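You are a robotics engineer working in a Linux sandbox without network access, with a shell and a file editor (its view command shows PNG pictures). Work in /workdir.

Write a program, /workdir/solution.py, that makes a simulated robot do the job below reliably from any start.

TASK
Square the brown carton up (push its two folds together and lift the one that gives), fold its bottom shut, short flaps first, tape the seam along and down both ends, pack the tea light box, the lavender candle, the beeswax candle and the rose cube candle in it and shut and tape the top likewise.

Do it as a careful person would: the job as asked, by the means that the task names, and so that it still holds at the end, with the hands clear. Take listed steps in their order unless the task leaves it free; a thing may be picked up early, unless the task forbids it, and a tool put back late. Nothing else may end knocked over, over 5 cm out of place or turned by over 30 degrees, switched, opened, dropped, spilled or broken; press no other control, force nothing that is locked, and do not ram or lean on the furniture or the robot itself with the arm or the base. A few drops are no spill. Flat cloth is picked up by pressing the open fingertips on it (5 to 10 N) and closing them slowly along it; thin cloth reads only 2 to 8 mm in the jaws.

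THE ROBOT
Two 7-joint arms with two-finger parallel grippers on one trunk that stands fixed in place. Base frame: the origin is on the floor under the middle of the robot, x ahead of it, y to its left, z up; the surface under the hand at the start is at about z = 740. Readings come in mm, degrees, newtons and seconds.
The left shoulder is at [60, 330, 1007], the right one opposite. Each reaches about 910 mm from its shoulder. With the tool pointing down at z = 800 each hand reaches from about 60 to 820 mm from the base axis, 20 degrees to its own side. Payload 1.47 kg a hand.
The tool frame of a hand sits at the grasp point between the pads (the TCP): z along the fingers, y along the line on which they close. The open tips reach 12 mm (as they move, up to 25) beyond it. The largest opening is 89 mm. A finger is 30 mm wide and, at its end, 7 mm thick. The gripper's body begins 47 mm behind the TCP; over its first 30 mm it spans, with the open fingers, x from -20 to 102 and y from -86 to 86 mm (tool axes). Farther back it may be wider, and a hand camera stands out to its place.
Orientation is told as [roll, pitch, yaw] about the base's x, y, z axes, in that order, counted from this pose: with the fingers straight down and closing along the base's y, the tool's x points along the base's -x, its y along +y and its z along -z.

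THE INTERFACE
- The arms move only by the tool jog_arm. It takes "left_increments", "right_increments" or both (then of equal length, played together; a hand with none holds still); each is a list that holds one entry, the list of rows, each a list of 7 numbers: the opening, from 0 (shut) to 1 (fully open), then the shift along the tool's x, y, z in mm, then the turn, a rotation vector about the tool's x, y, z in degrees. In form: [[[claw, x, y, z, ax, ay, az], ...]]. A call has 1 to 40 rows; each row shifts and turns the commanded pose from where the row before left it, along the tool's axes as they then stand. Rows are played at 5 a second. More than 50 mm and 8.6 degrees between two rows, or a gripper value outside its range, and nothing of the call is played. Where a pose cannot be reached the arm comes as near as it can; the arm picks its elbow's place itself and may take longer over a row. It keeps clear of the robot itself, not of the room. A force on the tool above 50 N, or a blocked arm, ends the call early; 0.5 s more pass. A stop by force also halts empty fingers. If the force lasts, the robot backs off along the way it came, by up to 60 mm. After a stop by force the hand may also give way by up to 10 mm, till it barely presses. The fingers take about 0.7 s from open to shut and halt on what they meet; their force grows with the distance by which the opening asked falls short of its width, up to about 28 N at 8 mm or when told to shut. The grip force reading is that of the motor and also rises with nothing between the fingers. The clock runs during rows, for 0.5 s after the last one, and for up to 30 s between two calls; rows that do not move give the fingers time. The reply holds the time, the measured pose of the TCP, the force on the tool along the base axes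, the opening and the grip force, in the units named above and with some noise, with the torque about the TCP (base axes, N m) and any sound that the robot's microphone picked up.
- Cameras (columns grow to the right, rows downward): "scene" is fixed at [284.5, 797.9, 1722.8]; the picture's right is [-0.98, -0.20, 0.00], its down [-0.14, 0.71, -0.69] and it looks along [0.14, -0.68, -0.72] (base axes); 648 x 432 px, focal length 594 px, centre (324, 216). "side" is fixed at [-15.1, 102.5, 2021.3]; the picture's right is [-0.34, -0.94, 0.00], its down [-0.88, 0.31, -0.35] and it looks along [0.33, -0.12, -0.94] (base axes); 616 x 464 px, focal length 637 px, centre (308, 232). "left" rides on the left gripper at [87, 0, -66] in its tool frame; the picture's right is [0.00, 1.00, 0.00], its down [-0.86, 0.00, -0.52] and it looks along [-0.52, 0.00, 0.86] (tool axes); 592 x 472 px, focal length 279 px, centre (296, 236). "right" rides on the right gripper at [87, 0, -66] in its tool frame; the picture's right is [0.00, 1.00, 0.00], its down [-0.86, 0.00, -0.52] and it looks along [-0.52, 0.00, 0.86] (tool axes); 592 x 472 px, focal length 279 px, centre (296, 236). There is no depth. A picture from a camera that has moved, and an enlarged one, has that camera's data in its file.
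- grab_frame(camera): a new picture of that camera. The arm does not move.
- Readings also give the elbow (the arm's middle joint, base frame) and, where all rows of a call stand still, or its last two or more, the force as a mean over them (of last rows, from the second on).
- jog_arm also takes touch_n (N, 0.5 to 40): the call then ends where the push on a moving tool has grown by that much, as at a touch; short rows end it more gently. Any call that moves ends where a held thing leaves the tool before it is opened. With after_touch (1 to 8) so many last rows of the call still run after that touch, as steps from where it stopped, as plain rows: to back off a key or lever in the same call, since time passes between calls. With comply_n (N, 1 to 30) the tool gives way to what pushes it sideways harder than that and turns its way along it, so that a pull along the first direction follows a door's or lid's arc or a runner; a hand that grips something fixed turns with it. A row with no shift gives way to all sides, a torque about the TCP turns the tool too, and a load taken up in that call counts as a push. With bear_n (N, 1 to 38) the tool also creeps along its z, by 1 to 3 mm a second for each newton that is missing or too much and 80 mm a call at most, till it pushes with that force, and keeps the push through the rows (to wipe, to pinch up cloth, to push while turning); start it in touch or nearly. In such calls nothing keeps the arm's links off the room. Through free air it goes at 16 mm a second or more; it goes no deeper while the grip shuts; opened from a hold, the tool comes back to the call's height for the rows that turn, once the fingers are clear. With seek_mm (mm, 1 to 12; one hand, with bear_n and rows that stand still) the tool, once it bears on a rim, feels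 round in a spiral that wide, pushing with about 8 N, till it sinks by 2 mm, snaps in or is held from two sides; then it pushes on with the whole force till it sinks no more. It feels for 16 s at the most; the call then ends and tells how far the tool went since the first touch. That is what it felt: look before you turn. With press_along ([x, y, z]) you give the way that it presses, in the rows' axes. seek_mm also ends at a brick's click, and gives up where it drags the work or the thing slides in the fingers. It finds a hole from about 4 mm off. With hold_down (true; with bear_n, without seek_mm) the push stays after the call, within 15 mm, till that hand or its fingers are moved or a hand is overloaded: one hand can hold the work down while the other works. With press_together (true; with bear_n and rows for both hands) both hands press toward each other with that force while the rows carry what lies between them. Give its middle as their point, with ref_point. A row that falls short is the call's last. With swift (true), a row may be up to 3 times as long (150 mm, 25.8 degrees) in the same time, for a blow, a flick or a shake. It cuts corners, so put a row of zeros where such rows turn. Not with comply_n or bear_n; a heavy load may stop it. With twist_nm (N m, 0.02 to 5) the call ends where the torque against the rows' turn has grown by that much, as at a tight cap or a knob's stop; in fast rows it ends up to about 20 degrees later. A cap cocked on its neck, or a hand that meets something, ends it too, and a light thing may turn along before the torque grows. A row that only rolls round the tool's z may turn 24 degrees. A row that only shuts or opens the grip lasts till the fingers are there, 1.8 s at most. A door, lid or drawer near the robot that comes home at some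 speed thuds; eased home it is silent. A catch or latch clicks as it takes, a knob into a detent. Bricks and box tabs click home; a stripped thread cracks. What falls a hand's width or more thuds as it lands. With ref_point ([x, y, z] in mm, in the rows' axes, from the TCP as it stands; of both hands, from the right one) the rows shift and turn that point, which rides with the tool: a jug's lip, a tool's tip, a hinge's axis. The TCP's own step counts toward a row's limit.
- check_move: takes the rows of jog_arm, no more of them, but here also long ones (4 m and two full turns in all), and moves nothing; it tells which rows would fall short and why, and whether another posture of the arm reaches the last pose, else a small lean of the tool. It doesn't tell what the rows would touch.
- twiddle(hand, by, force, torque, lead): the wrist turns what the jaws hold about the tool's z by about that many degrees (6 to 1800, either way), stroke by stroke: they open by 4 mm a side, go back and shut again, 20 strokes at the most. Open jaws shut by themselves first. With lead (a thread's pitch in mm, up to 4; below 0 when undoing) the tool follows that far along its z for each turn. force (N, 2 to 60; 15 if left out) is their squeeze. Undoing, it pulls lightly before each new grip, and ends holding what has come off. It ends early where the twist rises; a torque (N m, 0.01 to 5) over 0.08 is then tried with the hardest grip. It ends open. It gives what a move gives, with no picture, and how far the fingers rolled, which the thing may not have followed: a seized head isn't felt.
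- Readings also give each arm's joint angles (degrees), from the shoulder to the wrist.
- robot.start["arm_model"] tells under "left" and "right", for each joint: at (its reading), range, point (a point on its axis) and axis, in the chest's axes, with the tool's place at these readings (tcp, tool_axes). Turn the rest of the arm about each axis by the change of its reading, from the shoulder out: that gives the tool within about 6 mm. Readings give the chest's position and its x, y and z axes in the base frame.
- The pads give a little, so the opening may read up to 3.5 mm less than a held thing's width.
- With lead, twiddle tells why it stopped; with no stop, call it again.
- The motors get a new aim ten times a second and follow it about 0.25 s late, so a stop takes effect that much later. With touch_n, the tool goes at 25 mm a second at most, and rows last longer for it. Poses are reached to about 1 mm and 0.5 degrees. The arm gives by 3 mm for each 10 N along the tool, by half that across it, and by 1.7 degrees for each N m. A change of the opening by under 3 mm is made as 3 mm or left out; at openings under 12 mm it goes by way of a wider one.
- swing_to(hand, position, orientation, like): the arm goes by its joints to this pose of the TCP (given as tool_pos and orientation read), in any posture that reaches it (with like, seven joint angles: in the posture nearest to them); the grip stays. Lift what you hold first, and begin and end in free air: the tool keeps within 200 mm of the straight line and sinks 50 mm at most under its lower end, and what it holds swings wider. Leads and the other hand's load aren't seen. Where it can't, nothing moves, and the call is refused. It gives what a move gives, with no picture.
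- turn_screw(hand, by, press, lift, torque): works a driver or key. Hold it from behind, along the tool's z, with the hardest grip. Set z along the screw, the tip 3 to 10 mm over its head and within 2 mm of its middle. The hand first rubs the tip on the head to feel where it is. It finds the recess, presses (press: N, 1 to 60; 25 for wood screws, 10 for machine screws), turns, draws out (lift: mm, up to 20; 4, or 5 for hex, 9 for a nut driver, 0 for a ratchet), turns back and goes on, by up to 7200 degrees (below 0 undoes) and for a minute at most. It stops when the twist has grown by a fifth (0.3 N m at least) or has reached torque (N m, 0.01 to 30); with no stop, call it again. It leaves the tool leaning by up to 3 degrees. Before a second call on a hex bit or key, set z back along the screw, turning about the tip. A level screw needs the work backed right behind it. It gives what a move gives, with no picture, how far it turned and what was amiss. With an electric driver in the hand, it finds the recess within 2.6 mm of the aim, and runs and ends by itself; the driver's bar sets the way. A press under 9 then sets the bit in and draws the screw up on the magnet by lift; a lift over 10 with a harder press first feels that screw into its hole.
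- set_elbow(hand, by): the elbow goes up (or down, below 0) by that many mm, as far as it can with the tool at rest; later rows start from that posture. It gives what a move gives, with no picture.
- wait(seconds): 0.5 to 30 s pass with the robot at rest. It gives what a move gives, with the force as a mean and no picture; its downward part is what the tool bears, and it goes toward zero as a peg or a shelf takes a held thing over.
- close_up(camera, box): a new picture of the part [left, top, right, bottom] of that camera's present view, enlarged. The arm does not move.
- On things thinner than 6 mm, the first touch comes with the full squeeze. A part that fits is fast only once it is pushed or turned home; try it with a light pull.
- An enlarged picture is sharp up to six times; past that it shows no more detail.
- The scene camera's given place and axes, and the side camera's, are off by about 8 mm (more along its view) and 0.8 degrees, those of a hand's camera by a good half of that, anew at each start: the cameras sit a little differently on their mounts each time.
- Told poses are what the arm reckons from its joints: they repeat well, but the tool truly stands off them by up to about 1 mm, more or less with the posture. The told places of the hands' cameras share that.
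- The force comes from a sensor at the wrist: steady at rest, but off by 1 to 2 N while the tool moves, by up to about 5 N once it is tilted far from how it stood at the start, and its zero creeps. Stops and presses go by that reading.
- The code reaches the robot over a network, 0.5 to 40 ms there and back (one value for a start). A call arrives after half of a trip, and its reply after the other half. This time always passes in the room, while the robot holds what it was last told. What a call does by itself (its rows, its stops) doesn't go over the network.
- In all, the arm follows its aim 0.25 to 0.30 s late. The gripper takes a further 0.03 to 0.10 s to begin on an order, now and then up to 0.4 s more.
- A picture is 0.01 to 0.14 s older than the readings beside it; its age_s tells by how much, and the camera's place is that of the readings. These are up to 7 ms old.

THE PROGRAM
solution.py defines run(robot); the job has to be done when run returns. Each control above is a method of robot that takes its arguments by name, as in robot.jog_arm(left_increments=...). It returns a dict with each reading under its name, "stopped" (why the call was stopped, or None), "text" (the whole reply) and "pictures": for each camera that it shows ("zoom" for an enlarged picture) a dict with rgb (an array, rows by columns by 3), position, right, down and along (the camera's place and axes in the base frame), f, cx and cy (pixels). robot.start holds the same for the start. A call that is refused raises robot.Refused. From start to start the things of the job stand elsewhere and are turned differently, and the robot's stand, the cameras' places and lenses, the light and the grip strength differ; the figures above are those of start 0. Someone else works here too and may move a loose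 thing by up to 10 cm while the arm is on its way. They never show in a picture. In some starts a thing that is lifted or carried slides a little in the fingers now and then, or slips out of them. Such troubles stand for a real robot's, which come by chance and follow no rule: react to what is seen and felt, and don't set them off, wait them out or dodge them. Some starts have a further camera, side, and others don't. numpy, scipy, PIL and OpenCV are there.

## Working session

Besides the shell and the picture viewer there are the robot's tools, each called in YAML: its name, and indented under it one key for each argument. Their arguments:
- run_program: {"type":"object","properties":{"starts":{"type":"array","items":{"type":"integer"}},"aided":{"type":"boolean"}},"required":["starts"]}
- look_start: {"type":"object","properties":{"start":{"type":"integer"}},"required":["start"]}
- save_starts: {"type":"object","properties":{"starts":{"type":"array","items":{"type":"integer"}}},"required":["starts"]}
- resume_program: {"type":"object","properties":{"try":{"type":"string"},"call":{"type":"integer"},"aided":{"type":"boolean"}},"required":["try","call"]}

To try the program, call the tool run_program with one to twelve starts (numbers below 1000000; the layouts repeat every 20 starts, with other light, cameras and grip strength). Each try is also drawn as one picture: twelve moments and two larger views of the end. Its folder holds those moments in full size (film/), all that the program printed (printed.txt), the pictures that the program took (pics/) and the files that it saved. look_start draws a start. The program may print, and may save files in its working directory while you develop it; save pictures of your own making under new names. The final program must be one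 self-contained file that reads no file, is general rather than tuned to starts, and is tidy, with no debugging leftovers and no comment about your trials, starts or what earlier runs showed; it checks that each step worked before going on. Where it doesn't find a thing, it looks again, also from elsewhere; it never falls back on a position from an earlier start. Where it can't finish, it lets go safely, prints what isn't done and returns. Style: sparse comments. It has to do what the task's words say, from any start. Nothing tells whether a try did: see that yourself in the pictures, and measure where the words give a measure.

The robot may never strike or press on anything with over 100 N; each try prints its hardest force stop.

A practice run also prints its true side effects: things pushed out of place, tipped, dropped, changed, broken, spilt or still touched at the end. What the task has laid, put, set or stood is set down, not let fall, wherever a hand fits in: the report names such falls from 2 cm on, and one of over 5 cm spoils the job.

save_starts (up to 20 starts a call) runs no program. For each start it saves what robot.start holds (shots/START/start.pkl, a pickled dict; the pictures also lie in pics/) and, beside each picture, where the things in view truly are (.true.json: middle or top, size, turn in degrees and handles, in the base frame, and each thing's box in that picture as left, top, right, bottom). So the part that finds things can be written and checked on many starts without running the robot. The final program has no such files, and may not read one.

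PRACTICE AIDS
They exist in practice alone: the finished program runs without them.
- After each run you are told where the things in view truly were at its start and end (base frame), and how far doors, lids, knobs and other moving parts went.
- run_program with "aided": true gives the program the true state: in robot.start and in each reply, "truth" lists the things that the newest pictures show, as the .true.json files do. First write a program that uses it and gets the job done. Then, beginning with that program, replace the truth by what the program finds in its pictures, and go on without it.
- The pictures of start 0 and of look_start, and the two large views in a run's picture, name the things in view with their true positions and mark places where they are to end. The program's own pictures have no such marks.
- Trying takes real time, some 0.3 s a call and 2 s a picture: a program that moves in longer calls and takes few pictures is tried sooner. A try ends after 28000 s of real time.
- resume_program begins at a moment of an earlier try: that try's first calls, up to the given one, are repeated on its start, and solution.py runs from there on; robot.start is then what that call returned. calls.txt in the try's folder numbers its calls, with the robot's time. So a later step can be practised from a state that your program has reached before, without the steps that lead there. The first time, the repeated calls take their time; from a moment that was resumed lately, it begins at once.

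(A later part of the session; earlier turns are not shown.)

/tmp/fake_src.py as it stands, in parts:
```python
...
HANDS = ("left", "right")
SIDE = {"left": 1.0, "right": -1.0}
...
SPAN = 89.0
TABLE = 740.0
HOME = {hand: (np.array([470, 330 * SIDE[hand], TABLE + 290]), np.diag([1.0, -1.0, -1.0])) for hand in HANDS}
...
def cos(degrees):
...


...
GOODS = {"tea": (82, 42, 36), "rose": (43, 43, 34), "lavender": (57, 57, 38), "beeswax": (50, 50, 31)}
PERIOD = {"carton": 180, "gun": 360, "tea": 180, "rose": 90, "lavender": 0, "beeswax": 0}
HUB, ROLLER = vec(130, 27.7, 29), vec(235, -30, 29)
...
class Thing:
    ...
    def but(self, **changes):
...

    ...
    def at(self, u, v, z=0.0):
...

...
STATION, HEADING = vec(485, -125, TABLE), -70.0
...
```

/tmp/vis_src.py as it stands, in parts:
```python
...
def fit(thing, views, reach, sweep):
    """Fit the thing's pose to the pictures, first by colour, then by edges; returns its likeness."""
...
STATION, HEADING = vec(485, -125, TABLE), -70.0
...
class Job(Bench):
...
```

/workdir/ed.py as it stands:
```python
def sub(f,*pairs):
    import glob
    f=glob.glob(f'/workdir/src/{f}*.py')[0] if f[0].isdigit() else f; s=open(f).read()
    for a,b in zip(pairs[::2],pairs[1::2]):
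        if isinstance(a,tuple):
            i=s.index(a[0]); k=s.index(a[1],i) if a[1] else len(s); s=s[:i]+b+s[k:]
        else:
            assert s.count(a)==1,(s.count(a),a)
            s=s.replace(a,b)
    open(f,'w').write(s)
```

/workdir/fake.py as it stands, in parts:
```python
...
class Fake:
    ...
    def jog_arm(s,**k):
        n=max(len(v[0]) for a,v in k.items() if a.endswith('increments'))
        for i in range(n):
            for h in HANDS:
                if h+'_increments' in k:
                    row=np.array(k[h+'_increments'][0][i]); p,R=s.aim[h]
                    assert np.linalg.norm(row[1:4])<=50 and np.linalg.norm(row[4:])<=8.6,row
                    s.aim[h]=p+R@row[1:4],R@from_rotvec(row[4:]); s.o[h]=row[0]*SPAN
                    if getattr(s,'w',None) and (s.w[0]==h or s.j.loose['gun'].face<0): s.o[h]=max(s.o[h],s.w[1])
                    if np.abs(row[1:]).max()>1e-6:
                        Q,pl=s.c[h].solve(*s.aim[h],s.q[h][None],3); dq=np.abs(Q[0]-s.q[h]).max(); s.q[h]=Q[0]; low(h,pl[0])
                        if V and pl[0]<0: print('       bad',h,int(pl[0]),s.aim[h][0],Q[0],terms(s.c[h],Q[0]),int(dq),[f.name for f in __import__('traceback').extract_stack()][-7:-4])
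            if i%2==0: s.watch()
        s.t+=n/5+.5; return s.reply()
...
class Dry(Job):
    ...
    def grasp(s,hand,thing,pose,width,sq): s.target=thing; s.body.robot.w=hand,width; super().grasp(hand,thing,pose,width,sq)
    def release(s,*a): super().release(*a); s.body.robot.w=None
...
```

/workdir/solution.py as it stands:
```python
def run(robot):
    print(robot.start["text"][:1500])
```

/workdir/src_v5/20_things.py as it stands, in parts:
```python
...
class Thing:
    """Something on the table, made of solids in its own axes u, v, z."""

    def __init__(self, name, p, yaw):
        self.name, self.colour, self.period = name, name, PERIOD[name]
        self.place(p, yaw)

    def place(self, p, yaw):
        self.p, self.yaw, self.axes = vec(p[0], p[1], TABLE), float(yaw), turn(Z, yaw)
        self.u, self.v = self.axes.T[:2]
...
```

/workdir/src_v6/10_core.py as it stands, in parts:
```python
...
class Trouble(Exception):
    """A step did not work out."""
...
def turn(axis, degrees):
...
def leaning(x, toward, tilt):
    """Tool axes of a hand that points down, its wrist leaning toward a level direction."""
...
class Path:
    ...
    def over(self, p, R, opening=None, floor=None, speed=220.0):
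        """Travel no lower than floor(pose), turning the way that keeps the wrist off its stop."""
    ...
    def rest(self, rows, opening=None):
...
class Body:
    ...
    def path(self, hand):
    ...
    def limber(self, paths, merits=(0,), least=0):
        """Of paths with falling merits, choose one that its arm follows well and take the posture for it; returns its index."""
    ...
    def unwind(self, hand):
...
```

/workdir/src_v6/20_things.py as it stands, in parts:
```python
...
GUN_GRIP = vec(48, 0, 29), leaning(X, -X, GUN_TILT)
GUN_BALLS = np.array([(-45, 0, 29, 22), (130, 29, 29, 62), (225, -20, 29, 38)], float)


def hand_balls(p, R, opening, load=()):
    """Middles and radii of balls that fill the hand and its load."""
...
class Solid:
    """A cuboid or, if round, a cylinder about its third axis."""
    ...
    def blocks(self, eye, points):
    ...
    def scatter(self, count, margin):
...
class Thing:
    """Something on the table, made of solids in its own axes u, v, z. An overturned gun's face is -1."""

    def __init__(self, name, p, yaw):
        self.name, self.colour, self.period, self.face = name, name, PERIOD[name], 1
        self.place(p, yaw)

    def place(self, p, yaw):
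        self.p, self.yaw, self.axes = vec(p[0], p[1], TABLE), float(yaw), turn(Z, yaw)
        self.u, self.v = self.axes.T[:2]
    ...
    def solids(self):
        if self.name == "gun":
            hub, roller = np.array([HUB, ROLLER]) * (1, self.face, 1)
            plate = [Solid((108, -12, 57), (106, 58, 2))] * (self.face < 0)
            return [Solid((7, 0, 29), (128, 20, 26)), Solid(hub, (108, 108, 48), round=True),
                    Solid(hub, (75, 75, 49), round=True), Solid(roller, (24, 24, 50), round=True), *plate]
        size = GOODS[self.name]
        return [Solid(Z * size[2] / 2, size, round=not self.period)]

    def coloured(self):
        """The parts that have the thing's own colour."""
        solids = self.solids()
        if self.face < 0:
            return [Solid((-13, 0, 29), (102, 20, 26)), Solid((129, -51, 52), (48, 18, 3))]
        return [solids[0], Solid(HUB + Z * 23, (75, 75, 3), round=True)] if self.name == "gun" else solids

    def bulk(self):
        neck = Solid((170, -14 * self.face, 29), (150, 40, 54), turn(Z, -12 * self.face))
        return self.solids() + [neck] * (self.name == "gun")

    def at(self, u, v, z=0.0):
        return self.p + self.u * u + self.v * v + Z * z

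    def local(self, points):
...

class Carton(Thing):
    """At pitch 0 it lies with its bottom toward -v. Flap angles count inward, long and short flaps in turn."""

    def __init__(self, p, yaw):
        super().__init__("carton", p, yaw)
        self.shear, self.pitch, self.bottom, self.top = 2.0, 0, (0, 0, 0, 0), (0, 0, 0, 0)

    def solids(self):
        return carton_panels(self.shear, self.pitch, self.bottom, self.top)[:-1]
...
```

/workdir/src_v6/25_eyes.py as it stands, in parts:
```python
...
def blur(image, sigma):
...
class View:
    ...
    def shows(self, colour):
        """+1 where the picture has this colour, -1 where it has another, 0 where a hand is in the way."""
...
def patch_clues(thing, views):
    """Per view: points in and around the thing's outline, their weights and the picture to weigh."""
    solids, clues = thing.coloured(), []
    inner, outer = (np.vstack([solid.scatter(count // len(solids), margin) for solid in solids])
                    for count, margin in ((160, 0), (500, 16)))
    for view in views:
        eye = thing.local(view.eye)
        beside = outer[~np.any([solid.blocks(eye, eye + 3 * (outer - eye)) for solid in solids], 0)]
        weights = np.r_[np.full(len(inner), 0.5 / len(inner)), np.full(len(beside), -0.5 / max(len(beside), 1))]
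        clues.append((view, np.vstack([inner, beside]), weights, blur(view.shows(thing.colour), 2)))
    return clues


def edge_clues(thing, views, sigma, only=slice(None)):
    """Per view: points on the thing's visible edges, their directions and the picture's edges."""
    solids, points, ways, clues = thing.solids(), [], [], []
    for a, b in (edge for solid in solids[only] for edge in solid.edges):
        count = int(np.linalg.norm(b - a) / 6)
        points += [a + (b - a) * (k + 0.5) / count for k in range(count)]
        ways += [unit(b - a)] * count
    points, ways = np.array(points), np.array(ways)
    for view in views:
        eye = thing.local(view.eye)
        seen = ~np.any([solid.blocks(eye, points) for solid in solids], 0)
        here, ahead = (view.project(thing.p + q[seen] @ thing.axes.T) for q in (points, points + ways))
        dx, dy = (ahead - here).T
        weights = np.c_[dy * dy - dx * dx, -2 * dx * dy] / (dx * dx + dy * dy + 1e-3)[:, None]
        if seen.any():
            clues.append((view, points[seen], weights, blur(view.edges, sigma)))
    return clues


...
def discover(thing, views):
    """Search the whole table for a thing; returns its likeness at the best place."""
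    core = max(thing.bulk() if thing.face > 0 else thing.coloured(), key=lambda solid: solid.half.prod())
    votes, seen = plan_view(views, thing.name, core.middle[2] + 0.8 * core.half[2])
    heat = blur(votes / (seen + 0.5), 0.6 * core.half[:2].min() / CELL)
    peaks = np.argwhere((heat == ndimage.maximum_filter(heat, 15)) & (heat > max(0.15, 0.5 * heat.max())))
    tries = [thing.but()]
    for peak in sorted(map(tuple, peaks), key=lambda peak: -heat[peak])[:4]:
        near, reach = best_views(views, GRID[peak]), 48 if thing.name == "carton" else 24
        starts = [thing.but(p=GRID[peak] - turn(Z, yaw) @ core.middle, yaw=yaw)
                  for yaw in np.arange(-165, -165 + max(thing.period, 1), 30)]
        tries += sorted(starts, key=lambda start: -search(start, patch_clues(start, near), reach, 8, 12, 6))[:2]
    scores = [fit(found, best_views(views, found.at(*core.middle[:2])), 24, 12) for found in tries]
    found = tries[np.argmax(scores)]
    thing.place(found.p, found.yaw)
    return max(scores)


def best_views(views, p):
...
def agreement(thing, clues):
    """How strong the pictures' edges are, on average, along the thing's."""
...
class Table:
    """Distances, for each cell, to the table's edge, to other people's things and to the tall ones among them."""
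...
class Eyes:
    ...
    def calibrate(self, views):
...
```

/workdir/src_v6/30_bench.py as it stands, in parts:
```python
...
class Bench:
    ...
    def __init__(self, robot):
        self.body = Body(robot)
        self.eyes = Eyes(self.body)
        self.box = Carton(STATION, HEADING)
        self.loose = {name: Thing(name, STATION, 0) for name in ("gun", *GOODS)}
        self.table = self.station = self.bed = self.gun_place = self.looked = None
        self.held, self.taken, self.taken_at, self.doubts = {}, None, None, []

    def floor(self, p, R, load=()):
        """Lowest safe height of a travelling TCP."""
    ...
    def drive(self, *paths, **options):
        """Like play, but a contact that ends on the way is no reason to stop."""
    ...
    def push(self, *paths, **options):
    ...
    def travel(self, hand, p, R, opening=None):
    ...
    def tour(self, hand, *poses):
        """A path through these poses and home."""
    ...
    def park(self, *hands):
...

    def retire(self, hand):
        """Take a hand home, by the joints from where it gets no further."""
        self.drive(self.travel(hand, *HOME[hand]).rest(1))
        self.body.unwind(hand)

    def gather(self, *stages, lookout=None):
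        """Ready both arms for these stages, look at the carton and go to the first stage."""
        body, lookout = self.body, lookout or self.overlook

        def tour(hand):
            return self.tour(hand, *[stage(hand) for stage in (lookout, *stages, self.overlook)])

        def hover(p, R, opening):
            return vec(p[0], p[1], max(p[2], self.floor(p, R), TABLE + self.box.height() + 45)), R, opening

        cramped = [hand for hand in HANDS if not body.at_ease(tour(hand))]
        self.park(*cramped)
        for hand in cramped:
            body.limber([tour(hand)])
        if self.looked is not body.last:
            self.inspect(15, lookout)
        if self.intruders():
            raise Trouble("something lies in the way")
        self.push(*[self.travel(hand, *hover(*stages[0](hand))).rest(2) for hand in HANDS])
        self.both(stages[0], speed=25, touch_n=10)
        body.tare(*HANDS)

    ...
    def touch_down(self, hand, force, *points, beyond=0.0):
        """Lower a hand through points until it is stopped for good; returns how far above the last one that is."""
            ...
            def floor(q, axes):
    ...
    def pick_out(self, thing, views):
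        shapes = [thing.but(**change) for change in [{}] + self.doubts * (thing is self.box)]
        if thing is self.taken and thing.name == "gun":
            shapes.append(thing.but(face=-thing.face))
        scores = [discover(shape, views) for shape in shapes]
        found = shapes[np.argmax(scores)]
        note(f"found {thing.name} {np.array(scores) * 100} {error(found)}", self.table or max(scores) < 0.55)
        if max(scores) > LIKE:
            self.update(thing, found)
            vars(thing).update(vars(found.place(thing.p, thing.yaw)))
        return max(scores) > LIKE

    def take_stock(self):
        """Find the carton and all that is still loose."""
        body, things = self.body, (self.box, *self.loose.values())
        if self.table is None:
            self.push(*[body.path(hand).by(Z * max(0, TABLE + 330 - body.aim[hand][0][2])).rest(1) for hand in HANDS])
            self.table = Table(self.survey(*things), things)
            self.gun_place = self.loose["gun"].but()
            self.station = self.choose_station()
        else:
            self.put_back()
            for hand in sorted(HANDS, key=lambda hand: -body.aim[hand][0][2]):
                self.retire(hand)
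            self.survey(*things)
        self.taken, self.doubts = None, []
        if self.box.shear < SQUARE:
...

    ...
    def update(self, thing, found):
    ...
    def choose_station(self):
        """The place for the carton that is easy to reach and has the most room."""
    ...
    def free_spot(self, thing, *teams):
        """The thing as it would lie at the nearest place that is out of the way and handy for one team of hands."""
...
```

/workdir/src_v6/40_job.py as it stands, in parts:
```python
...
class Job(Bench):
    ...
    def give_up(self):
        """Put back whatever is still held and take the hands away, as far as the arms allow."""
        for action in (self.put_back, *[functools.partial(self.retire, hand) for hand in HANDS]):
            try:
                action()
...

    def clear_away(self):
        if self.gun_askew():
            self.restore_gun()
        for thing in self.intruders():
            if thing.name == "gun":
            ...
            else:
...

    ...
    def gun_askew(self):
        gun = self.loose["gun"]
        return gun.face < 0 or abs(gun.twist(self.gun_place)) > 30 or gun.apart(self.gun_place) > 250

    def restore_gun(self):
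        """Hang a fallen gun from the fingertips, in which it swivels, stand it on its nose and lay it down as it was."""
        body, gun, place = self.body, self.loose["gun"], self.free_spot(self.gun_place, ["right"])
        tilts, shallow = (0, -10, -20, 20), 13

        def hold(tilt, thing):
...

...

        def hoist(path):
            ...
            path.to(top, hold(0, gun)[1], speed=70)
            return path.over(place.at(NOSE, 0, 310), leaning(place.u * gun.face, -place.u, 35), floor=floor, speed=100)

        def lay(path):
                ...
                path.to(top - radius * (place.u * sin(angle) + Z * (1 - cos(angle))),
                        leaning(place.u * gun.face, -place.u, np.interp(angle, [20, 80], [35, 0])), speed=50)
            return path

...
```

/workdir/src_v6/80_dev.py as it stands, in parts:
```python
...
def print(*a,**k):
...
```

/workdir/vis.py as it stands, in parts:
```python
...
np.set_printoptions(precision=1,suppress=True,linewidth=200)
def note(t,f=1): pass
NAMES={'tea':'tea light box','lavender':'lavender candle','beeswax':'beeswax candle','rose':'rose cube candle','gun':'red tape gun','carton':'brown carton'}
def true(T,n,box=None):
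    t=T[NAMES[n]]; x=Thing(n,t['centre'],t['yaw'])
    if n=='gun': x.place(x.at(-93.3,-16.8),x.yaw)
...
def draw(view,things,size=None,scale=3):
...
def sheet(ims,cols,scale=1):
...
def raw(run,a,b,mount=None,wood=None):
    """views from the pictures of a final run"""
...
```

```bash
cd /workdir && python3 - <<'E'
from ed import sub
sub('20',
'''GUN_BALLS = np.array([(-45, 0, 29, 22), (130, 29, 29, 62), (225, -20, 29, 38)], float)
''','''GUN_BALLS = np.array([(-45, 0, 29, 22), (130, 29, 29, 62), (225, -20, 29, 38)], float)
# How the tape gun can rest: its roll about its length, its pitch and the height of its handle.
UPRIGHT, OVERTURNED, *ON_EDGE = RESTS = (0, 0, 29), (180, 0, 29), (90, -7, 18), (-90, -22, 32), (-90, 49, 170)
''',
'''own axes u, v, z. An overturned gun's face is -1."""''','''own axes u, v, z."""''',
'''self.name, self.colour, self.period, self.face = name, name, PERIOD[name], 1''','''self.name, self.colour, self.period = name, name, PERIOD[name]''',
('''        if self.name == "gun":
            hub, roller''','''    def at(self, u, v'''),
'''        size = GOODS[self.name]
        return [Solid(Z * size[2] / 2, size, round=not self.period)]

    def coloured(self):
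        """The colours that the thing is known by, and the parts that have them."""
        return {self.colour: self.solids()}

    def bulk(self):
        return self.solids()

    def core(self):
        return self.bulk()[0]

''',
'''class Carton(Thing):''','''class Gun(Thing):
    """The tape gun: its handle toward -u and, when upright, its roll on top of its plate and toward v."""

    def __init__(self, p, yaw):
        super().__init__("gun", p, yaw)
        self.rest = UPRIGHT

    def attitude(self):
        return turn(Y, self.rest[1]) @ turn(X, self.rest[0])

    def part(self, middle, size, spin=0, round=False):
        axes = self.attitude()
        return Solid(axes @ (middle - Z * UPRIGHT[2]) + Z * self.rest[2], size, axes @ turn(Z, spin), round)

    def solids(self):
        plate = [self.part((108, 12, 1), (106, 58, 2))] * (self.rest != UPRIGHT)
        return [self.part((7, 0, 29), (128, 20, 26)), self.part(HUB, (108, 108, 48), round=True),
                self.part(HUB, (75, 75, 49), round=True), self.part(ROLLER, (24, 24, 50), round=True), *plate]

    def coloured(self):
        handle, roll = self.solids()[:2]
        if self.rest == UPRIGHT:
            return {"gun": [handle, self.part(HUB + Z * 23, (75, 75, 3), round=True)]}
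        if self.rest == OVERTURNED:
            return {"gun": [self.part((-13, 0, 29), (102, 20, 26)), self.part((129, 51, 6), (48, 18, 3))]}
        return {"gun": [handle], "roll": [handle, roll]}

    def bulk(self):
        solids = self.solids() + [self.part((170, -14, 29), (150, 40, 54), -12)]
        return [Solid(solid.middle, np.ptp(solid.corners, axis=0)) for solid in solids] if self.rest in ON_EDGE else solids

    def core(self):
        return self.solids()[1] if self.rest == UPRIGHT else self.coloured()["gun"][0]


class Carton(Thing):''')
sub('25',
('''    """Per view: points in and around''','''def edge_clues'''),
'''    """Per colour and view: points in and around the thing's outline, their weights and the picture to weigh."""
    clues = []
    for colour, solids in thing.coloured().items():
        inner, outer = (np.vstack([solid.scatter(count // len(solids), margin) for solid in solids])
                        for count, margin in ((160, 0), (500, 16)))
        for view in views:
            eye = thing.local(view.eye)
            beside = outer[~np.any([solid.blocks(eye, eye + 3 * (outer - eye)) for solid in solids], 0)]
            weights = np.r_[np.full(len(inner), 0.5 / len(inner)), np.full(len(beside), -0.5 / max(len(beside), 1))]
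            clues.append((view, np.vstack([inner, beside]), weights, blur(view.shows(colour), 2)))
    return clues


''',
'''core = max(thing.bulk() if thing.face > 0 else thing.coloured(), key=lambda solid: solid.half.prod())''','core = thing.core()')
sub('30',
'''self.loose = {name: Thing(name, STATION, 0) for name in ("gun", *GOODS)}''','''self.loose = {"gun": Gun(STATION, 0)} | {name: Thing(name, STATION, 0) for name in GOODS}''',
('''    def retire(self, hand):''','''    def gather('''),
'''    def retire(self, *hands):
        """Take hands home, the higher one first unless it has made way; by the joints from where they get no further."""
        def precedence(hand):
            offset = self.body.aim[hand][0] - HOME[hand][0]
            return offset[1] * SIDE[hand] > 5 and abs(offset[2]) < 10, -offset[2]

        for hand in sorted(hands, key=precedence):
            self.drive(self.travel(hand, *HOME[hand]).rest(1))
        for hand in hands:
            self.body.unwind(hand)

''',
'''            for hand in sorted(HANDS, key=lambda hand: -body.aim[hand][0][2]):
                self.retire(hand)
''','''            self.retire(*HANDS)
''',
'''        if thing is self.taken and thing.name == "gun":
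            shapes.append(thing.but(face=-thing.face))
''','''        if thing.name == "gun" and self.table is not None:
            shapes = [thing.but(rest=rest) for rest in RESTS]
''')
sub('40',
'''        for action in (self.put_back, *[functools.partial(self.retire, hand) for hand in HANDS]):''',
'''        for action in (self.put_back, *[functools.partial(self.retire, *hands) for hands in (HANDS, HANDS[::-1])]):''',
'''        if self.gun_askew():
            self.restore_gun()
        for thing in''','''        if self.loose["gun"].rest in ON_EDGE:
            self.lay_gun_flat()
        if self.gun_askew():
            self.restore_gun()
        for thing in''',
'''return gun.face < 0 or''','return gun.rest != UPRIGHT or',
'''    def restore_gun(self):''','''    def lay_gun_flat(self):
        """Take a gun that has fallen on its edge by its roll, and lean it over onto its plate."""
        body, gun, place = self.body, self.loose["gun"], self.free_spot(self.gun_place, ["right"])
        lean = place.axes @ turn(X, 0.6 * gun.rest[0])
        edge = -42 if gun.rest[0] > 0 else 82
        hub = place.at(0, edge) + lean @ (HUB - Y * edge)

        def hold(way, tilt, thing):
            R = leaning(thing.u * way, thing.u, tilt)
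            return thing.at(*thing.solids()[1].middle) - R[:, 2] * 45, R

        def leant(way, tilt):
            R = lean @ (gun.axes @ gun.attitude()).T @ hold(way, tilt, gun)[1]
            return hub - R[:, 2] * 45, R

        def carry(path, p, R):
            return path.over(p + Z * 50, R, floor=lambda *pose: max(self.floor(*pose), TABLE + 190), speed=100)

        grips = [(1, 0), (-1, 0), (1, -20)] if gun.rest[1] < 0 else [(1, 30), (1, 15)]
        self.park(*HANDS)
        body.unwind("left")
        errands = (self.tour("right", (p + Z * 90, R), (p, R), (p + Z * 90, R), leant(*grip)) for grip in grips for p, R in [hold(*grip, gun)])
        grip = grips[body.limber(errands, [0] * len(grips))]
        self.grasp("right", gun, functools.partial(hold, *grip), 49, 20)
        p, R = leant(*grip)
        self.push(carry(body.path("right"), p, R).rest(2))
        self.touch_down("right", 3, p, beyond=15)
        self.release("right", SPAN)
        self.take_stock()
        if gun.rest in ON_EDGE:
            raise Trouble("the tape gun still stands on its edge")

    def restore_gun(self):''',
'''        tilts, shallow = (0, -10, -20, 20), 13
''','''        tilts, shallow, ahead = (0, -10, -20, 20), 13, place.u * cos(gun.rest[0])
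''',
'leaning(place.u * gun.face, -place.u, 35)','leaning(ahead, -place.u, 35)',
'leaning(place.u * gun.face, -place.u, np','leaning(ahead, -place.u, np')
sub('vis.py',"x=Thing(n,t['centre'],t['yaw'])","x=Gun(t['centre'],t['yaw']) if n=='gun' else Thing(n,t['centre'],t['yaw'])")
sub('fake.py',"s.j.loose['gun'].face<0","s.j.loose['gun'].rest!=UPRIGHT")
E
cat > t.py <<'E'
from vis import *
def calib(run):
    V=raw(run,1,30)[:8]; e=Eyes(None); e.calibrate(V); return e,V
for run,a,b in (('068_start3012',525,535),('068_start3012',624,634),('062_start2007',0,0)):
    e,V0=calib(run)
    if not a:
        print(sorted(os.listdir(f'runs/{run}/pics'))[-40::2]); continue
    V=raw(run,a,b,e.mount,e.wood); t=time.time()
    for W in (V0,V):
        G=[Gun((400,-400),0).but(rest=r) for r in RESTS]; S=[discover(g,W) for g in G]
        print(run,np.array(S)*100,[(g.p[:2].round().tolist(),round(g.yaw)) for g in G],round(time.time()-t))
    g=G[np.argmax(S)]
    if a==525: sheet([draw(v,[g],420) for v in best_views(V,g.at(90,0))[:3]],3)
E
python3 t.py
```

```text
068_start3012 [72.1 38.2 62.9 59.8 31. ] [([417.0, -405.0], -2), ([440.0, -406.0], -2), ([413.0, -406.0], 2), ([416.0, -403.0], 4), ([504.0, -373.0], -23)] 26
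068_start3012 [16.3 49.4 53.5 49.4 27.1] [([379.0, -450.0], -2), ([589.0, -749.0], -90), ([421.0, -458.0], -2), ([417.0, -456.0], -3), ([561.0, -581.0], -72)] 46
068_start3012 [72.1 38.2 62.9 59.8 31. ] [([417.0, -405.0], -2), ([440.0, -406.0], -2), ([413.0, -406.0], 2), ([416.0, -403.0], 4), ([504.0, -373.0], -23)] 27
068_start3012 [15.4 47.4 53.9 49.9 33.7] [([379.0, -450.0], -3), ([589.0, -747.0], -90), ([421.0, -458.0], -2), ([417.0, -455.0], -3), ([559.0, -584.0], -74)] 48
['326_left.json', '327_right.json', '329_left.json', '330_right.json', '339_left.json', '340_right.json', '342_left.json', '343_right.json', '345_left.json', '346_right.json', '348_left.json', '349_right.json', '352_left.json', '353_right.json', '355_left.json', '356_right.json', '358_left.json', '359_right.json', '361_left.json', '362_right.json']
```

View /workdir/v/m.png

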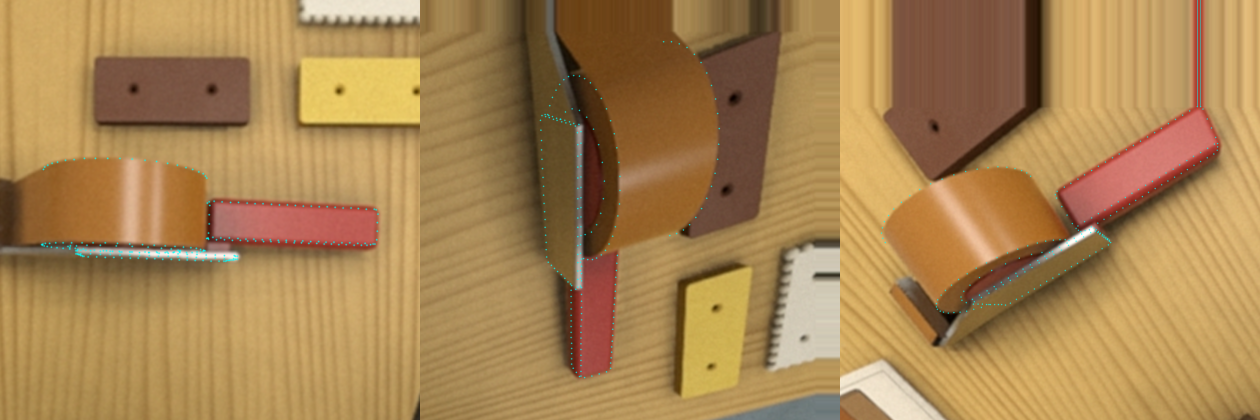

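```bash
cd /workdir; ls runs/062_start2007/pics | grep png | tr '\n' ' ' | cut -c400-900; cat > t.py <<'E'
from vis import *
def calib(run):
    V=raw(run,1,30)[:8]; e=Eyes(None); e.calibrate(V); return e,V
def rate(tag,W):
    G=[Gun((400,-400),0).but(rest=r) for r in RESTS]; S=[discover(g,W) for g in G]
    A=[agreement(g,edge_clues(g,best_views(W,g.at(90,0)),1.0)) for g in G]
    print(tag,(np.array(S)*100).round(),(np.array(A)*100).round(),[(*g.p[:2].astype(int).tolist(),round(g.yaw)) for g in G],flush=True)
for run,a,b in eval(sys.argv[1]):
    e,V0=calib(run)
    rate(run+' up',V0)
    if a: rate(run,raw(run,a,b,e.mount,e.wood)[:8])
E
(python3 t.py "[('068_start3012',525,535),('068_start3016',0,0),('068_start3018',0,0)]" > /tmp/a 2>&1 & python3 t.py "[('062_start2007',185,215),('068_start3010',0,0),('068_start3015',0,0)]" > /tmp/b 2>&1; wait; cat /tmp/a /tmp/b)
```

```text
t.png 163_right.png 180_right.png 182_left.png 212_left.png 213_right.png 216_left.png 217_right.png 219_left.png 220_right.png 222_left.png 223_right.png 225_left.png 226_right.png 228_left.png 229_right.png 231_left.png 232_right.png 235_left.png 236_right.png 244_left.png 245_right.png 247_left.png 248_right.png 251_left.png 252_right.png 254_left.png 255_right.png 257_left.png 258_right.png 260_left.png 261_right.png 263_left.png 264_right.png 266_left.png 267_right.png 276_left.png 277_right
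068_start3012 up [72. 38. 63. 60. 31.] [52. 15. 12. 13.  6.] [(417, -405, -2), (439, -405, -2), (412, -405, 2), (416, -403, 4), (504, -373, -23)]
068_start3012 [16. 49. 53. 49. 27.] [ 6.  3. 39. 24.  2.] [(379, -449, -2), (589, -749, -90), (420, -457, -2), (416, -455, -3), (561, -580, -72)]
068_start3016 up [86. 67. 59. 58. 32.] [43.  7. 11. 11.  4.] [(757, -410, 38), (774, -397, 38), (767, -414, 43), (760, -408, 49), (717, -339, 26)]
068_start3018 up [76. 42. 55. 49. 32.] [44. 16. 10. 10.  3.] [(340, -512, 8), (337, -501, 27), (330, -519, 11), (351, -510, 18), (448, -426, -26)]
062_start2007 up [83. 39. 61. 61. 40.] [50. 16. 10. 12.  0.] [(493, -462, 2), (493, -462, 182), (493, -466, 4), (490, -459, 11), (555, -400, -3)]
062_start2007 [ 0. 14. 28. 36. 46.] [1. 2. 1. 2. 4.] [(435, -440, -20), (738, -90, -73), (569, -488, -7), (575, -480, -1), (625, -427, -135)]
068_start3010 up [74. 54. 55. 56. 41.] [50.  3. 13. 16.  1.] [(386, -456, 0), (589, -750, -89), (385, -459, 2), (382, -454, 10), (557, -597, -73)]
068_start3015 up [77. 50. 54. 51. 34.] [43.  3. 11. 10.  4.] [(338, -508, 6), (588, -785, -88), (324, -515, 7), (349, -506, 15), (450, -424, -31)]
```

```bash
cd /workdir && python3 - <<'E'
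from ed import sub
sub('25',
'''    scores = [fit(found, best_views(views, found.at(*core.middle[:2])), 24, 12) for found in tries]
    found = tries''','''    scores = []
    for found in tries:
        near = best_views(views, found.at(*core.middle[:2]))
        score = fit(found, near, 24, 12)
        scores.append(score / 2 + agreement(found, edge_clues(found, near, 1.0)) if thing.name == "gun" else score)
    found = tries''',
'''returns its likeness at the best place."""''','''returns its likeness at the best place. Only its edges tell how the gun rests."""''')
E
cat > t2.py <<'E'
from vis import *
for run in sys.argv[1:]:
    run=os.path.basename(run); V=raw(run,1,30)[:8]; e=Eyes(None); e.calibrate(V)
    g=Gun(STATION,0); s=discover(g,V); c=g.at(93.3,16.8); print(run[-4:],int(s*100),int(c[0]),int(c[1]),round(g.yaw),end='; ',flush=True)
    if run.endswith('2007'):
        W=raw(run,212,223,e.mount,e.wood); G=[g.but(rest=r) for r in RESTS]; print('\nFALLEN',[(int(100*discover(g,W)),*g.p[:2].astype(int).tolist(),round(g.yaw)) for g in G])
E
nproc; (python3 t2.py runs/060_* runs/068_start301[0-4] > /tmp/a 2>&1 & python3 t2.py runs/062_* runs/068_start301[5-9] > /tmp/b 2>&1; wait; cat /tmp/a /tmp/b)
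```

```text
2
1010 86 479 -439 0; 1011 89 524 -479 -8; 1012 95 510 -392 -2; 1013 97 449 -304 -10; 1014 83 426 -457 0; 1015 80 430 -480 6; 1016 87 821 -339 38; 1017 92 387 -296 -7; 1018 83 429 -482 8; 1019 94 443 -384 -4; 3010 87 479 -439 0; 3011 86 524 -478 -8; 3012 89 510 -391 -2; 3013 95 449 -303 -10; 3014 82 426 -456 0; 2000 100 429 -337 9; 2001 81 425 -462 2; 2002 87 530 -405 0; 2003 93 446 -393 -1; 2004 97 556 -381 -5; 2005 86 477 -538 -4; 2006 74 402 -477 0; 2007 91 586 -443 2; 
FALLEN [(12, 794, -620, 145), (47, 700, -570, 161), (26, 729, -585, -18), (24, 721, -578, -16), (26, 657, -520, -36)]
2008 85 453 -476 0; 2009 88 478 -436 -6; 3015 81 429 -482 6; 3016 86 821 -340 38; 3017 91 386 -298 -7; 3018 82 430 -482 8; 3019 99 443 -384 -4; 
```

```bash
cd /workdir && cat > mkstate.py <<'E'
"""mkstate.py RUN k "box changes" "loose names" out : state for resuming a final run with the dev build (begins with take_stock)"""
from vis import *
run,k,changes,loose,out=sys.argv[1:6]
V=raw(run,1,30)[:8]; j=Job.__new__(Job); j.eyes=Eyes(None); j.eyes.calibrate(V)
j.box=Carton(STATION,HEADING); j.loose={'gun':Gun(STATION,0)}|{n:Thing(n,STATION,0) for n in GOODS}; j.table=j.taken=None; j.doubts=[]
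T=(j.box,*j.loose.values()); print([j.pick_out(t,V) for t in T]); j.table=Table(V,T); st=j.choose_station()
L={n:vars(j.loose[n]) for n in loose.split()}; box=st.but(shear=90,**eval(changes))
s=dict(k=int(k),box=vars(box),loose=L,station=vars(st),gun_place=vars(j.loose['gun'].but()),maps=j.table.maps and {n:m.astype(np.int16) for n,m in j.table.maps.items()},mount=j.eyes.mount,wood=j.eyes.wood,calls=0,bed=vars(box),slipped=True)
s.update(eval(sys.argv[6]) if len(sys.argv)>6 else {}); pickle.dump(s,open(out,'wb')); print(st.p)
E
python3 mkstate.py 068_start3012 13 "dict(pitch=-270,top=(35,90,35,90),bottom=(90,)*4)" gun lay/slip3012.pkl; python3 mkstate.py 068_start3017 9 "dict(pitch=-270,top=(-76,0,-76,0),bottom=(90,)*4)" "gun beeswax rose" lay/miss3017.pkl "dict(ends=-1,packed=[70,-5])"; python3 build.py dev 99 lay/slip3012.pkl
```

```text
Traceback (most recent call last):
  File "/workdir/mkstate.py", line 6, in <module>
    T=(j.box,*j.loose.values()); print([j.pick_out(t,V) for t in T]); j.table=Table(V,T); st=j.choose_station()
                                        ~~~~~~~~~~^^^^^
  File "/tmp/vis_src.py", line 1149, in pick_out
    note(f"found {thing.name} {np.array(scores) * 100} {error(found)}", self.table or max(scores) < 0.55)
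                                                        ^^^^^
NameError: name 'error' is not defined. Did you mean: 'OSError'?
Traceback (most recent call last):
  File "/workdir/mkstate.py", line 6, in <module>
    T=(j.box,*j.loose.values()); print([j.pick_out(t,V) for t in T]); j.table=Table(V,T); st=j.choose_station()
                                        ~~~~~~~~~~^^^^^
  File "/tmp/vis_src.py", line 1149, in pick_out
    note(f"found {thing.name} {np.array(scores) * 100} {error(found)}", self.table or max(scores) < 0.55)
                                                        ^^^^^
NameError: name 'error' is not defined. Did you mean: 'OSError'?
Traceback (most recent call last):
  File "/workdir/build.py", line 8, in <module>
    st=base64.b64encode(zlib.compress(open(sys.argv[3],'rb').read())) if len(sys.argv)>3 else None
                                      ~~~~^^^^^^^^^^^^^^^^^^
FileNotFoundError: [Errno 2] No such file or directory: 'lay/slip3012.pkl'
```

resume_program:
  try: "068_start3012"
  call: 468
  aided: true

```text
start 3012: the program ran to its end; ended at 959 s after 0 calls; force stops 0; side effects: none; picture: runs/070_start3012/film.png
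truly, at the start (base frame, mm): brown carton middle [423.0, -54.0, 742.0], turned -72.0 degrees; tea light box middle [394.0, 127.0, 758.0], turned -94.0 degrees; brown carton inside top [380.0, -68.0, 808.0], turned -72.0 degrees; lavender candle middle [264.0, 124.0, 760.0], turned -158.0 degrees; beeswax candle middle [597.0, 126.0, 757.0], turned -44.0 degrees; rose cube candle middle [610.0, -4.0, 758.0], turned 154.0 degrees; brown carton back wall middle [463.0, -177.0, 750.0], turned to 178.0 degrees (shut 90.0, open 0.0); brown carton back bottom flap middle [384.0, -204.0, 750.0], turned to 0.0 degrees (shut 90.0, open 0.0); brown carton right wall middle [473.0, -206.0, 744.0], turned to 2.0 degrees (shut 90.0, open 0.0); brown carton right bottom flap middle [397.0, -231.0, 744.0], turned to -0.0 degrees (shut 90.0, open 0.0); brown carton back top flap middle [543.0, -151.0, 750.0], turned to 0.0 degrees (shut 90.0, open 0.0); brown carton right top flap middle [549.0, -181.0, 744.0], turned to -0.0 degrees (shut 90.0, open 0.0); brown carton front bottom flap middle [343.0, -80.0, 742.0], turned to 0.0 degrees (shut 90.0, open 0.0); brown carton left wall middle [413.0, -25.0, 748.0], turned to 2.0 degrees (shut 90.0, open 0.0); brown carton left bottom flap middle [337.0, -51.0, 748.0], turned to 0.0 degrees (shut 90.0, open 0.0); brown carton front top flap middle [502.0, -28.0, 742.0], turned to 0.0 degrees (shut 90.0, open 0.0)
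truly, at the end (base frame, mm): brown carton middle [548.0, -102.0, 792.0], turned -71.0 degrees; tea light box middle [468.0, -57.0, 765.0], turned -161.0 degrees; brown carton inside top [485.0, -124.0, 748.0], turned -71.0 degrees; lavender candle middle [515.0, -119.0, 765.0], turned 161.0 degrees; beeswax candle middle [454.0, -133.0, 761.0], turned -23.0 degrees; rose cube candle middle [501.0, -187.0, 765.0], turned -161.0 degrees; brown carton right top flap middle [506.0, -185.0, 840.0], turned to 88.4 degrees (shut 90.0, open 0.0); brown carton back top flap middle [440.0, -142.0, 871.0], turned to 33.1 degrees (shut 90.0, open 0.0); brown carton right wall middle [517.0, -216.0, 792.0], turned to 89.0 degrees (shut 90.0, open 0.0); red tape gun middle [512.0, -459.0, 786.0], turned -2.0 degrees; brown carton front top flap middle [530.0, -108.0, 870.0], turned to 35.6 degrees (shut 90.0, open 0.0); brown carton back wall middle [422.0, -148.0, 792.0], turned to 91.0 degrees (shut 90.0, open 0.0); brown carton left top flap middle [465.0, -65.0, 840.0], turned to 87.9 degrees (shut 90.0, open 0.0); brown carton back bottom flap middle [454.0, -137.0, 742.0], turned to 90.1 degrees (shut 90.0, open 0.0); brown carton front bottom flap middle [517.0, -113.0, 742.0], turned to 90.1 degrees (shut 90.0, open 0.0); brown wax sponge middle [518.0, -561.0, 747.0], turned 0.0 degrees
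truly, parts that move: brown carton back wall turns from 90 (shut) to 0 (open) degrees: 178 at the start, 45.5 to 178 on the way, 91 at the end; brown carton back bottom flap turns from 90 (shut) to 0 (open) degrees: 0 at the start, 0 to 90.4 on the way, 90.1 at the end; brown carton right wall turns from 90 (shut) to 0 (open) degrees: 2 at the start, 2 to 134.5 on the way, 89 at the end; brown carton right bottom flap turns from 90 (shut) to 0 (open) degrees: -0 at the start, -0 to 148 on the way, 89.7 at the end; brown carton back top flap turns from 90 (shut) to 0 (open) degrees: 0 at the start, -133.1 to 87.1 on the way, 33.1 at the end; brown carton right top flap turns from 90 (shut) to 0 (open) degrees: -0 at the start, -0.8 to 146.5 on the way, 88.4 at the end; brown carton front bottom flap turns from 90 (shut) to 0 (open) degrees: 0 at the start, 0 to 90.4 on the way, 90.1 at the end; brown carton left wall turns from 90 (shut) to 0 (open) degrees: 2 at the start, 2 to 134.5 on the way, 89 at the end
time: 959.0
left_tool_pos: [470.1, 330.4, 1030.0]
left_orientation: [-0.1, 0.2, 179.9]
left_wrist_force: [-0.1, -0.3, -0.1]
left_mean force: [-0.2, -0.24, -0.17]
left_wrist_torque: [0.04, -0.03, -0.01]
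left_opening: 88.4
left_gripper_force: 0.1
left_joint angles: [0.7, -13.4, -0.6, 120.6, -0.3, 72.5, 0.1]
left_elbow: [42.9, 331.0, 1304.0]
right_tool_pos: [469.7, -329.9, 1029.5]
right_orientation: [-0.1, 0.0, 180.0]
right_wrist_force: [-0.8, 0.0, 0.5]
right_mean force: [-1.34, 0.25, 1.08]
right_wrist_torque: [0.0, -0.15, 0.0]
right_opening: 30.0
right_gripper_force: 0.1
right_joint angles: [78.9, -36.9, -61.5, 118.7, -32.1, 82.4, 27.9]
right_elbow: [74.7, -492.1, 1256.0]
right joints allow a turn about the tool's z of: [170.0, -230.0]
chest position: [-0.0, 0.1, 1007.2]
chest axes: [[1.0, 0.0001, 0.0], [-0.0001, 1.0, 0.0], [0.0, 0.0, 1.0]]
```

```bash
cd /workdir && cut -c1-200 runs/070_start3012/log.txt | grep -v "  lay \|true grip" | head -50
```

```text
cut: runs/070_start3012/log.txt: No such file or directory
```

```bash
cd /workdir && sed -i 's/^def note(t,f=1): pass/def note(t,f=1): pass\ndef error(x): return ""/' vis.py && python3 mkstate.py 068_start3012 13 "dict(pitch=-270,top=(35,90,35,90),bottom=(90,)*4)" gun lay/slip3012.pkl && python3 mkstate.py 068_start3017 9 "dict(pitch=-270,top=(-76,0,-76,0),bottom=(90,)*4)" "gun beeswax rose" lay/miss3017.pkl "dict(ends=-1,packed=[70,-5])" && python3 build.py dev 99 lay/slip3012.pkl && wc -l solution.py
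```

```text
[np.True_, np.True_, np.True_, np.True_, np.True_, np.True_]
[ 485. -125.  740.]
[np.True_, np.True_, np.True_, np.True_, np.True_, np.True_]
[ 465. -105.  740.]
2133 solution.py
```

resume_program:
  try: "068_start3012"
  call: 468
  aided: true

```text
start 3012: the program ran to its end; ended at 1283 s after 173 calls; force stops 0; side effects: none; picture: runs/071_start3012/film.png
truly, at the start (base frame, mm): brown carton middle [423.0, -54.0, 742.0], turned -72.0 degrees; tea light box middle [394.0, 127.0, 758.0], turned -94.0 degrees; brown carton inside top [380.0, -68.0, 808.0], turned -72.0 degrees; lavender candle middle [264.0, 124.0, 760.0], turned -158.0 degrees; beeswax candle middle [597.0, 126.0, 757.0], turned -44.0 degrees; rose cube candle middle [610.0, -4.0, 758.0], turned 154.0 degrees; brown carton back wall middle [463.0, -177.0, 750.0], turned to 178.0 degrees (shut 90.0, open 0.0); brown carton back bottom flap middle [384.0, -204.0, 750.0], turned to 0.0 degrees (shut 90.0, open 0.0); brown carton right wall middle [473.0, -206.0, 744.0], turned to 2.0 degrees (shut 90.0, open 0.0); brown carton right bottom flap middle [397.0, -231.0, 744.0], turned to -0.0 degrees (shut 90.0, open 0.0); brown carton back top flap middle [543.0, -151.0, 750.0], turned to 0.0 degrees (shut 90.0, open 0.0); brown carton right top flap middle [549.0, -181.0, 744.0], turned to -0.0 degrees (shut 90.0, open 0.0); brown carton front bottom flap middle [343.0, -80.0, 742.0], turned to 0.0 degrees (shut 90.0, open 0.0); brown carton left wall middle [413.0, -25.0, 748.0], turned to 2.0 degrees (shut 90.0, open 0.0); brown carton left bottom flap middle [337.0, -51.0, 748.0], turned to 0.0 degrees (shut 90.0, open 0.0); brown carton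 front top flap middle [502.0, -28.0, 742.0], turned to 0.0 degrees (shut 90.0, open 0.0)
truly, at the end (base frame, mm): brown carton middle [549.0, -103.0, 792.0], turned -71.0 degrees; lavender candle middle [517.0, -120.0, 765.0], turned 161.0 degrees; brown carton right top flap middle [507.0, -187.0, 839.0], turned to 90.5 degrees (shut 90.0, open 0.0); brown carton right wall middle [518.0, -218.0, 792.0], turned to 89.0 degrees (shut 90.0, open 0.0); brown carton back top flap middle [455.0, -138.0, 843.0], turned to 90.4 degrees (shut 90.0, open 0.0); red tape gun middle [510.0, -392.0, 769.0], turned -2.0 degrees; brown carton front top flap middle [518.0, -114.0, 843.0], turned to 90.4 degrees (shut 90.0, open 0.0); brown carton back wall middle [424.0, -149.0, 792.0], turned to 91.0 degrees (shut 90.0, open 0.0); brown carton right bottom flap middle [507.0, -187.0, 745.0], turned to 89.6 degrees (shut 90.0, open 0.0); brown carton left top flap middle [466.0, -66.0, 839.0], turned to 90.5 degrees (shut 90.0, open 0.0); brown wax sponge middle [518.0, -561.0, 747.0], turned 0.0 degrees; brown carton left wall middle [454.0, -35.0, 792.0], turned to 89.0 degrees (shut 90.0, open 0.0); yellow wax sponge middle [360.0, -561.0, 747.0], turned 0.0 degrees; carton leaflet middle [805.0, -239.0, 873.0], turned -84.0 degrees; room door lever middle [863.0, 412.0, 1021.0], turned to -0.0 degrees (shut 0.0, open 40.0); wax cream layer middle [360.0, -641.0, 745.0], turned 0.0 degrees
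truly, parts that move: brown carton back wall turns from 90 (shut) to 0 (open) degrees: 178 at the start, 91 to 178 on the way, 91 at the end; brown carton back bottom flap turns from 90 (shut) to 0 (open) degrees: 0 at the start, 0 to 90.1 on the way, 90 at the end; brown carton right wall turns from 90 (shut) to 0 (open) degrees: 2 at the start, 2 to 89 on the way, 89 at the end; brown carton right bottom flap turns from 90 (shut) to 0 (open) degrees: -0 at the start, -0 to 89.7 on the way, 89.6 at the end; brown carton back top flap turns from 90 (shut) to 0 (open) degrees: 0 at the start, 0 to 90.5 on the way, 90.4 at the end; brown carton right top flap turns from 90 (shut) to 0 (open) degrees: -0 at the start, -0 to 91.5 on the way, 90.5 at the end; brown carton front bottom flap turns from 90 (shut) to 0 (open) degrees: 0 at the start, 0 to 90.1 on the way, 90 at the end; brown carton left wall turns from 90 (shut) to 0 (open) degrees: 2 at the start, 2 to 89 on the way, 89 at the end
```

```bash
cd /workdir; cut -c1-170 runs/071_start3012/log.txt | grep -v "  lay \|true grip" | head -40; python3 sj.py 071_start3012 1020 1090 right "tape gun" | cut -c1-190 | tail -22
```

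```text
 979 found carton [69.] err [ 0.5 -1.9] 0.0
 979 found gun [19.  24.6 63.7 47.6 22.1] err [ 2.9 14.6] 0.5 tilt 90
1000 #### 13 tape the top (call 17, real 43)
1000 spot gun [ 417. -405.] -> [ 420. -410.] 0 3
1012 see gun 0.60 9 err [-5.5 13.8] 0.8 tilt 90
1034 !!JUMP gun 38 [521.0, -444.0, 800.0]->[526.0, -423.0, 769.0] yaw -2.0->3.0 fresh=True call 35 dist [808, 65, 808, 114] ['clear_away', 'lay_gun_flat', 'release', 'pus
1053 found carton [68.] err [ 0.2 -1.8] 0.0
1053 found gun [83.8 37.2 41.9 41.8 20.4] err [-0.4 -0.3] -0.8
1091 see gun 0.92 1 err [-0.4  0.4] -0.5
1104 glide [ 66.7 -51.1 -57.6 119.6 -50.3  64.5  18.5] [  75.7  -76.4  -62.6  138.3  -80.5   39.1 -145.4] 17
1114 gun grip [45.3  0.7 32. ] 29.8 0.21 1.00 138
1118 see carton 0.82 1 err [ 0.2 -1.4] 0.5
1131 held [ 2.4 -0.8 -2.9] C[548, -102, 792] y-71 t90 Bt=90 Ft=90 Lt=90 Rt=90 
1134 gun grip [45.5  0.8 30.9] 30.3 0.29 1.00 152
1181 gun grip [46.8  0.5 32.1] 27.0 0.31 1.00 142
1205   cut [ 98.4 -45.8  42.1] ['snap', 'rip', 'snap']
1234 gun grip [39.7 -0.4 26.4] 43.0 0.17 1.00 114
1244 gun down err [0.6 1.4] -0.5
1248 see carton 0.81 2 err [ 0.7 -0.8] 0.0
1248 seam [38 39 40 40 41 47]
1248 taped C[549, -103, 792] y-71 t90 Bt=90 Ft=90 Lt=90 Rt=90 
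1250 #### 14 put the tape gun back (call 153, real 349)
1258 see gun 0.92 2 err [-0.1  0.3] -0.8
1269 gun grip [39.9 -0.2 26.7] 33.8 0.20 1.00 115
1280 gun down err [1.  0.4] 0.0
1283 END C[549, -103, 792] y-71 t90 Bt=90 Ft=90 Lt=90 Rt=90  real 374 cpu 53
29 1020.4 jog_ ['lay_gun_flat', 'grasp'] [ 539. -461.  916.] [-1.  0. -3.] 50.0 20.4 (array([ 512., -459.,  856.]), -1.0, 90)  
30 1022.9 jog_ ['clear_away', 'lay_gun_flat'] [ 556. -413.  899.] [-2.  1. -4.] 50.0 20.8 (array([ 521., -444.,  854.]), -2.0, 54)  
31 1024.0 wait ['lay_gun_flat', 'touch_down'] [ 556. -413.  899.] [-2.  0. -4.] 50.0 21.3 (array([ 521., -444.,  854.]), -2.0, 54)  
32 1028.5 jog_ ['lay_gun_flat', 'touch_down'] [ 555. -413.  847.] [-2.  0. -3.] 50.0 20.9 (array([ 521., -444.,  800.]), -2.0, 54) 20 (right hand): the force on the tool change 
33 1029.5 wait ['lay_gun_flat', 'touch_down'] [ 555. -413.  847.] [-2.  0. -4.] 50.0 20.8 (array([ 521., -444.,  800.]), -2.0, 54)  
34 1030.3 jog_ ['lay_gun_flat', 'release'] [ 555. -413.  847.] [-2.  0. -3.] 50.0 21.0 (array([ 521., -444.,  800.]), -2.0, 54)  
35 1033.5 jog_ ['lay_gun_flat', 'release'] [ 559. -398.  898.] [-2.  0.  0.] 88.8 0.1 (array([ 526., -423.,  769.]), 3.0, 0)  
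36 1034.8 jog_ ['take_stock', 'retire'] [ 559. -399.  897.] [-2.  0.  0.] 88.8 0.0 (array([ 526., -423.,  769.]), 3.0, 0)  
37 1037.2 jog_ ['take_stock', 'retire'] [ 470. -330. 1031.] [-1.  0.  1.] 88.8 0.0 (array([ 526., -423.,  769.]), 3.0, 0)  
38 1038.1 swin ['take_stock', 'retire'] [ 470. -330. 1030.] [-1. -0.  1.] 88.8 0.1 (array([ 526., -423.,  769.]), 3.0, 0)  
39 1039.1 wait ['take_stock', 'retire'] [ 471. -330. 1030.] [-1. -0.  1.] 88.8 0.0 (array([ 526., -423.,  769.]), 3.0, 0)  
40 1042.1 jog_ ['survey', 'scan'] [ 539. -285. 1050.] [-0.  0.  1.] 88.8 0.1 (array([ 526., -423.,  769.]), 3.0, 0)  
43 1046.5 jog_ ['survey', 'scan'] [ 499. -380. 1050.] [-2.  1.  0.] 88.8 0.1 (array([ 526., -423.,  769.]), 3.0, 0)  
46 1049.6 jog_ ['survey', 'scan'] [ 470. -285. 1050.] [-0.  0.  1.] 88.8 0.1 (array([ 526., -423.,  769.]), 3.0, 0)  
49 1052.9 jog_ ['survey', 'scan'] [ 429. -285. 1050.] [-1.  0.  1.] 88.8 0.1 (array([ 526., -423.,  769.]), 3.0, 0)  
52 1083.2 jog_ ['take_gun', 'park'] [ 469. -330. 1030.] [-1.  0.  1.] 88.8 0.0 (array([ 526., -423.,  769.]), 3.0, 0)  
53 1084.3 swin ['tape', 'take_gun'] [ 469. -330. 1030.] [-1.  0.  1.] 88.8 0.0 (array([ 526., -423.,  769.]), 3.0, 0)  
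54 1085.3 wait ['tape', 'take_gun'] [ 469. -330. 1030.] [-1.  0.  1.] 88.8 0.0 (array([ 526., -423.,  769.]), 3.0, 0)  
55 1087.5 swin ['tape', 'take_gun'] [ 470. -330. 1030.] [-1.  0.  1.] 88.8 0.0 (array([ 526., -423.,  769.]), 3.0, 0)  
56 1088.5 wait ['tape', 'take_gun'] [ 470. -330. 1030.] [-0.  0.  1.] 88.8 0.1 (array([ 526., -423.,  769.]), 3.0, 0)  
```

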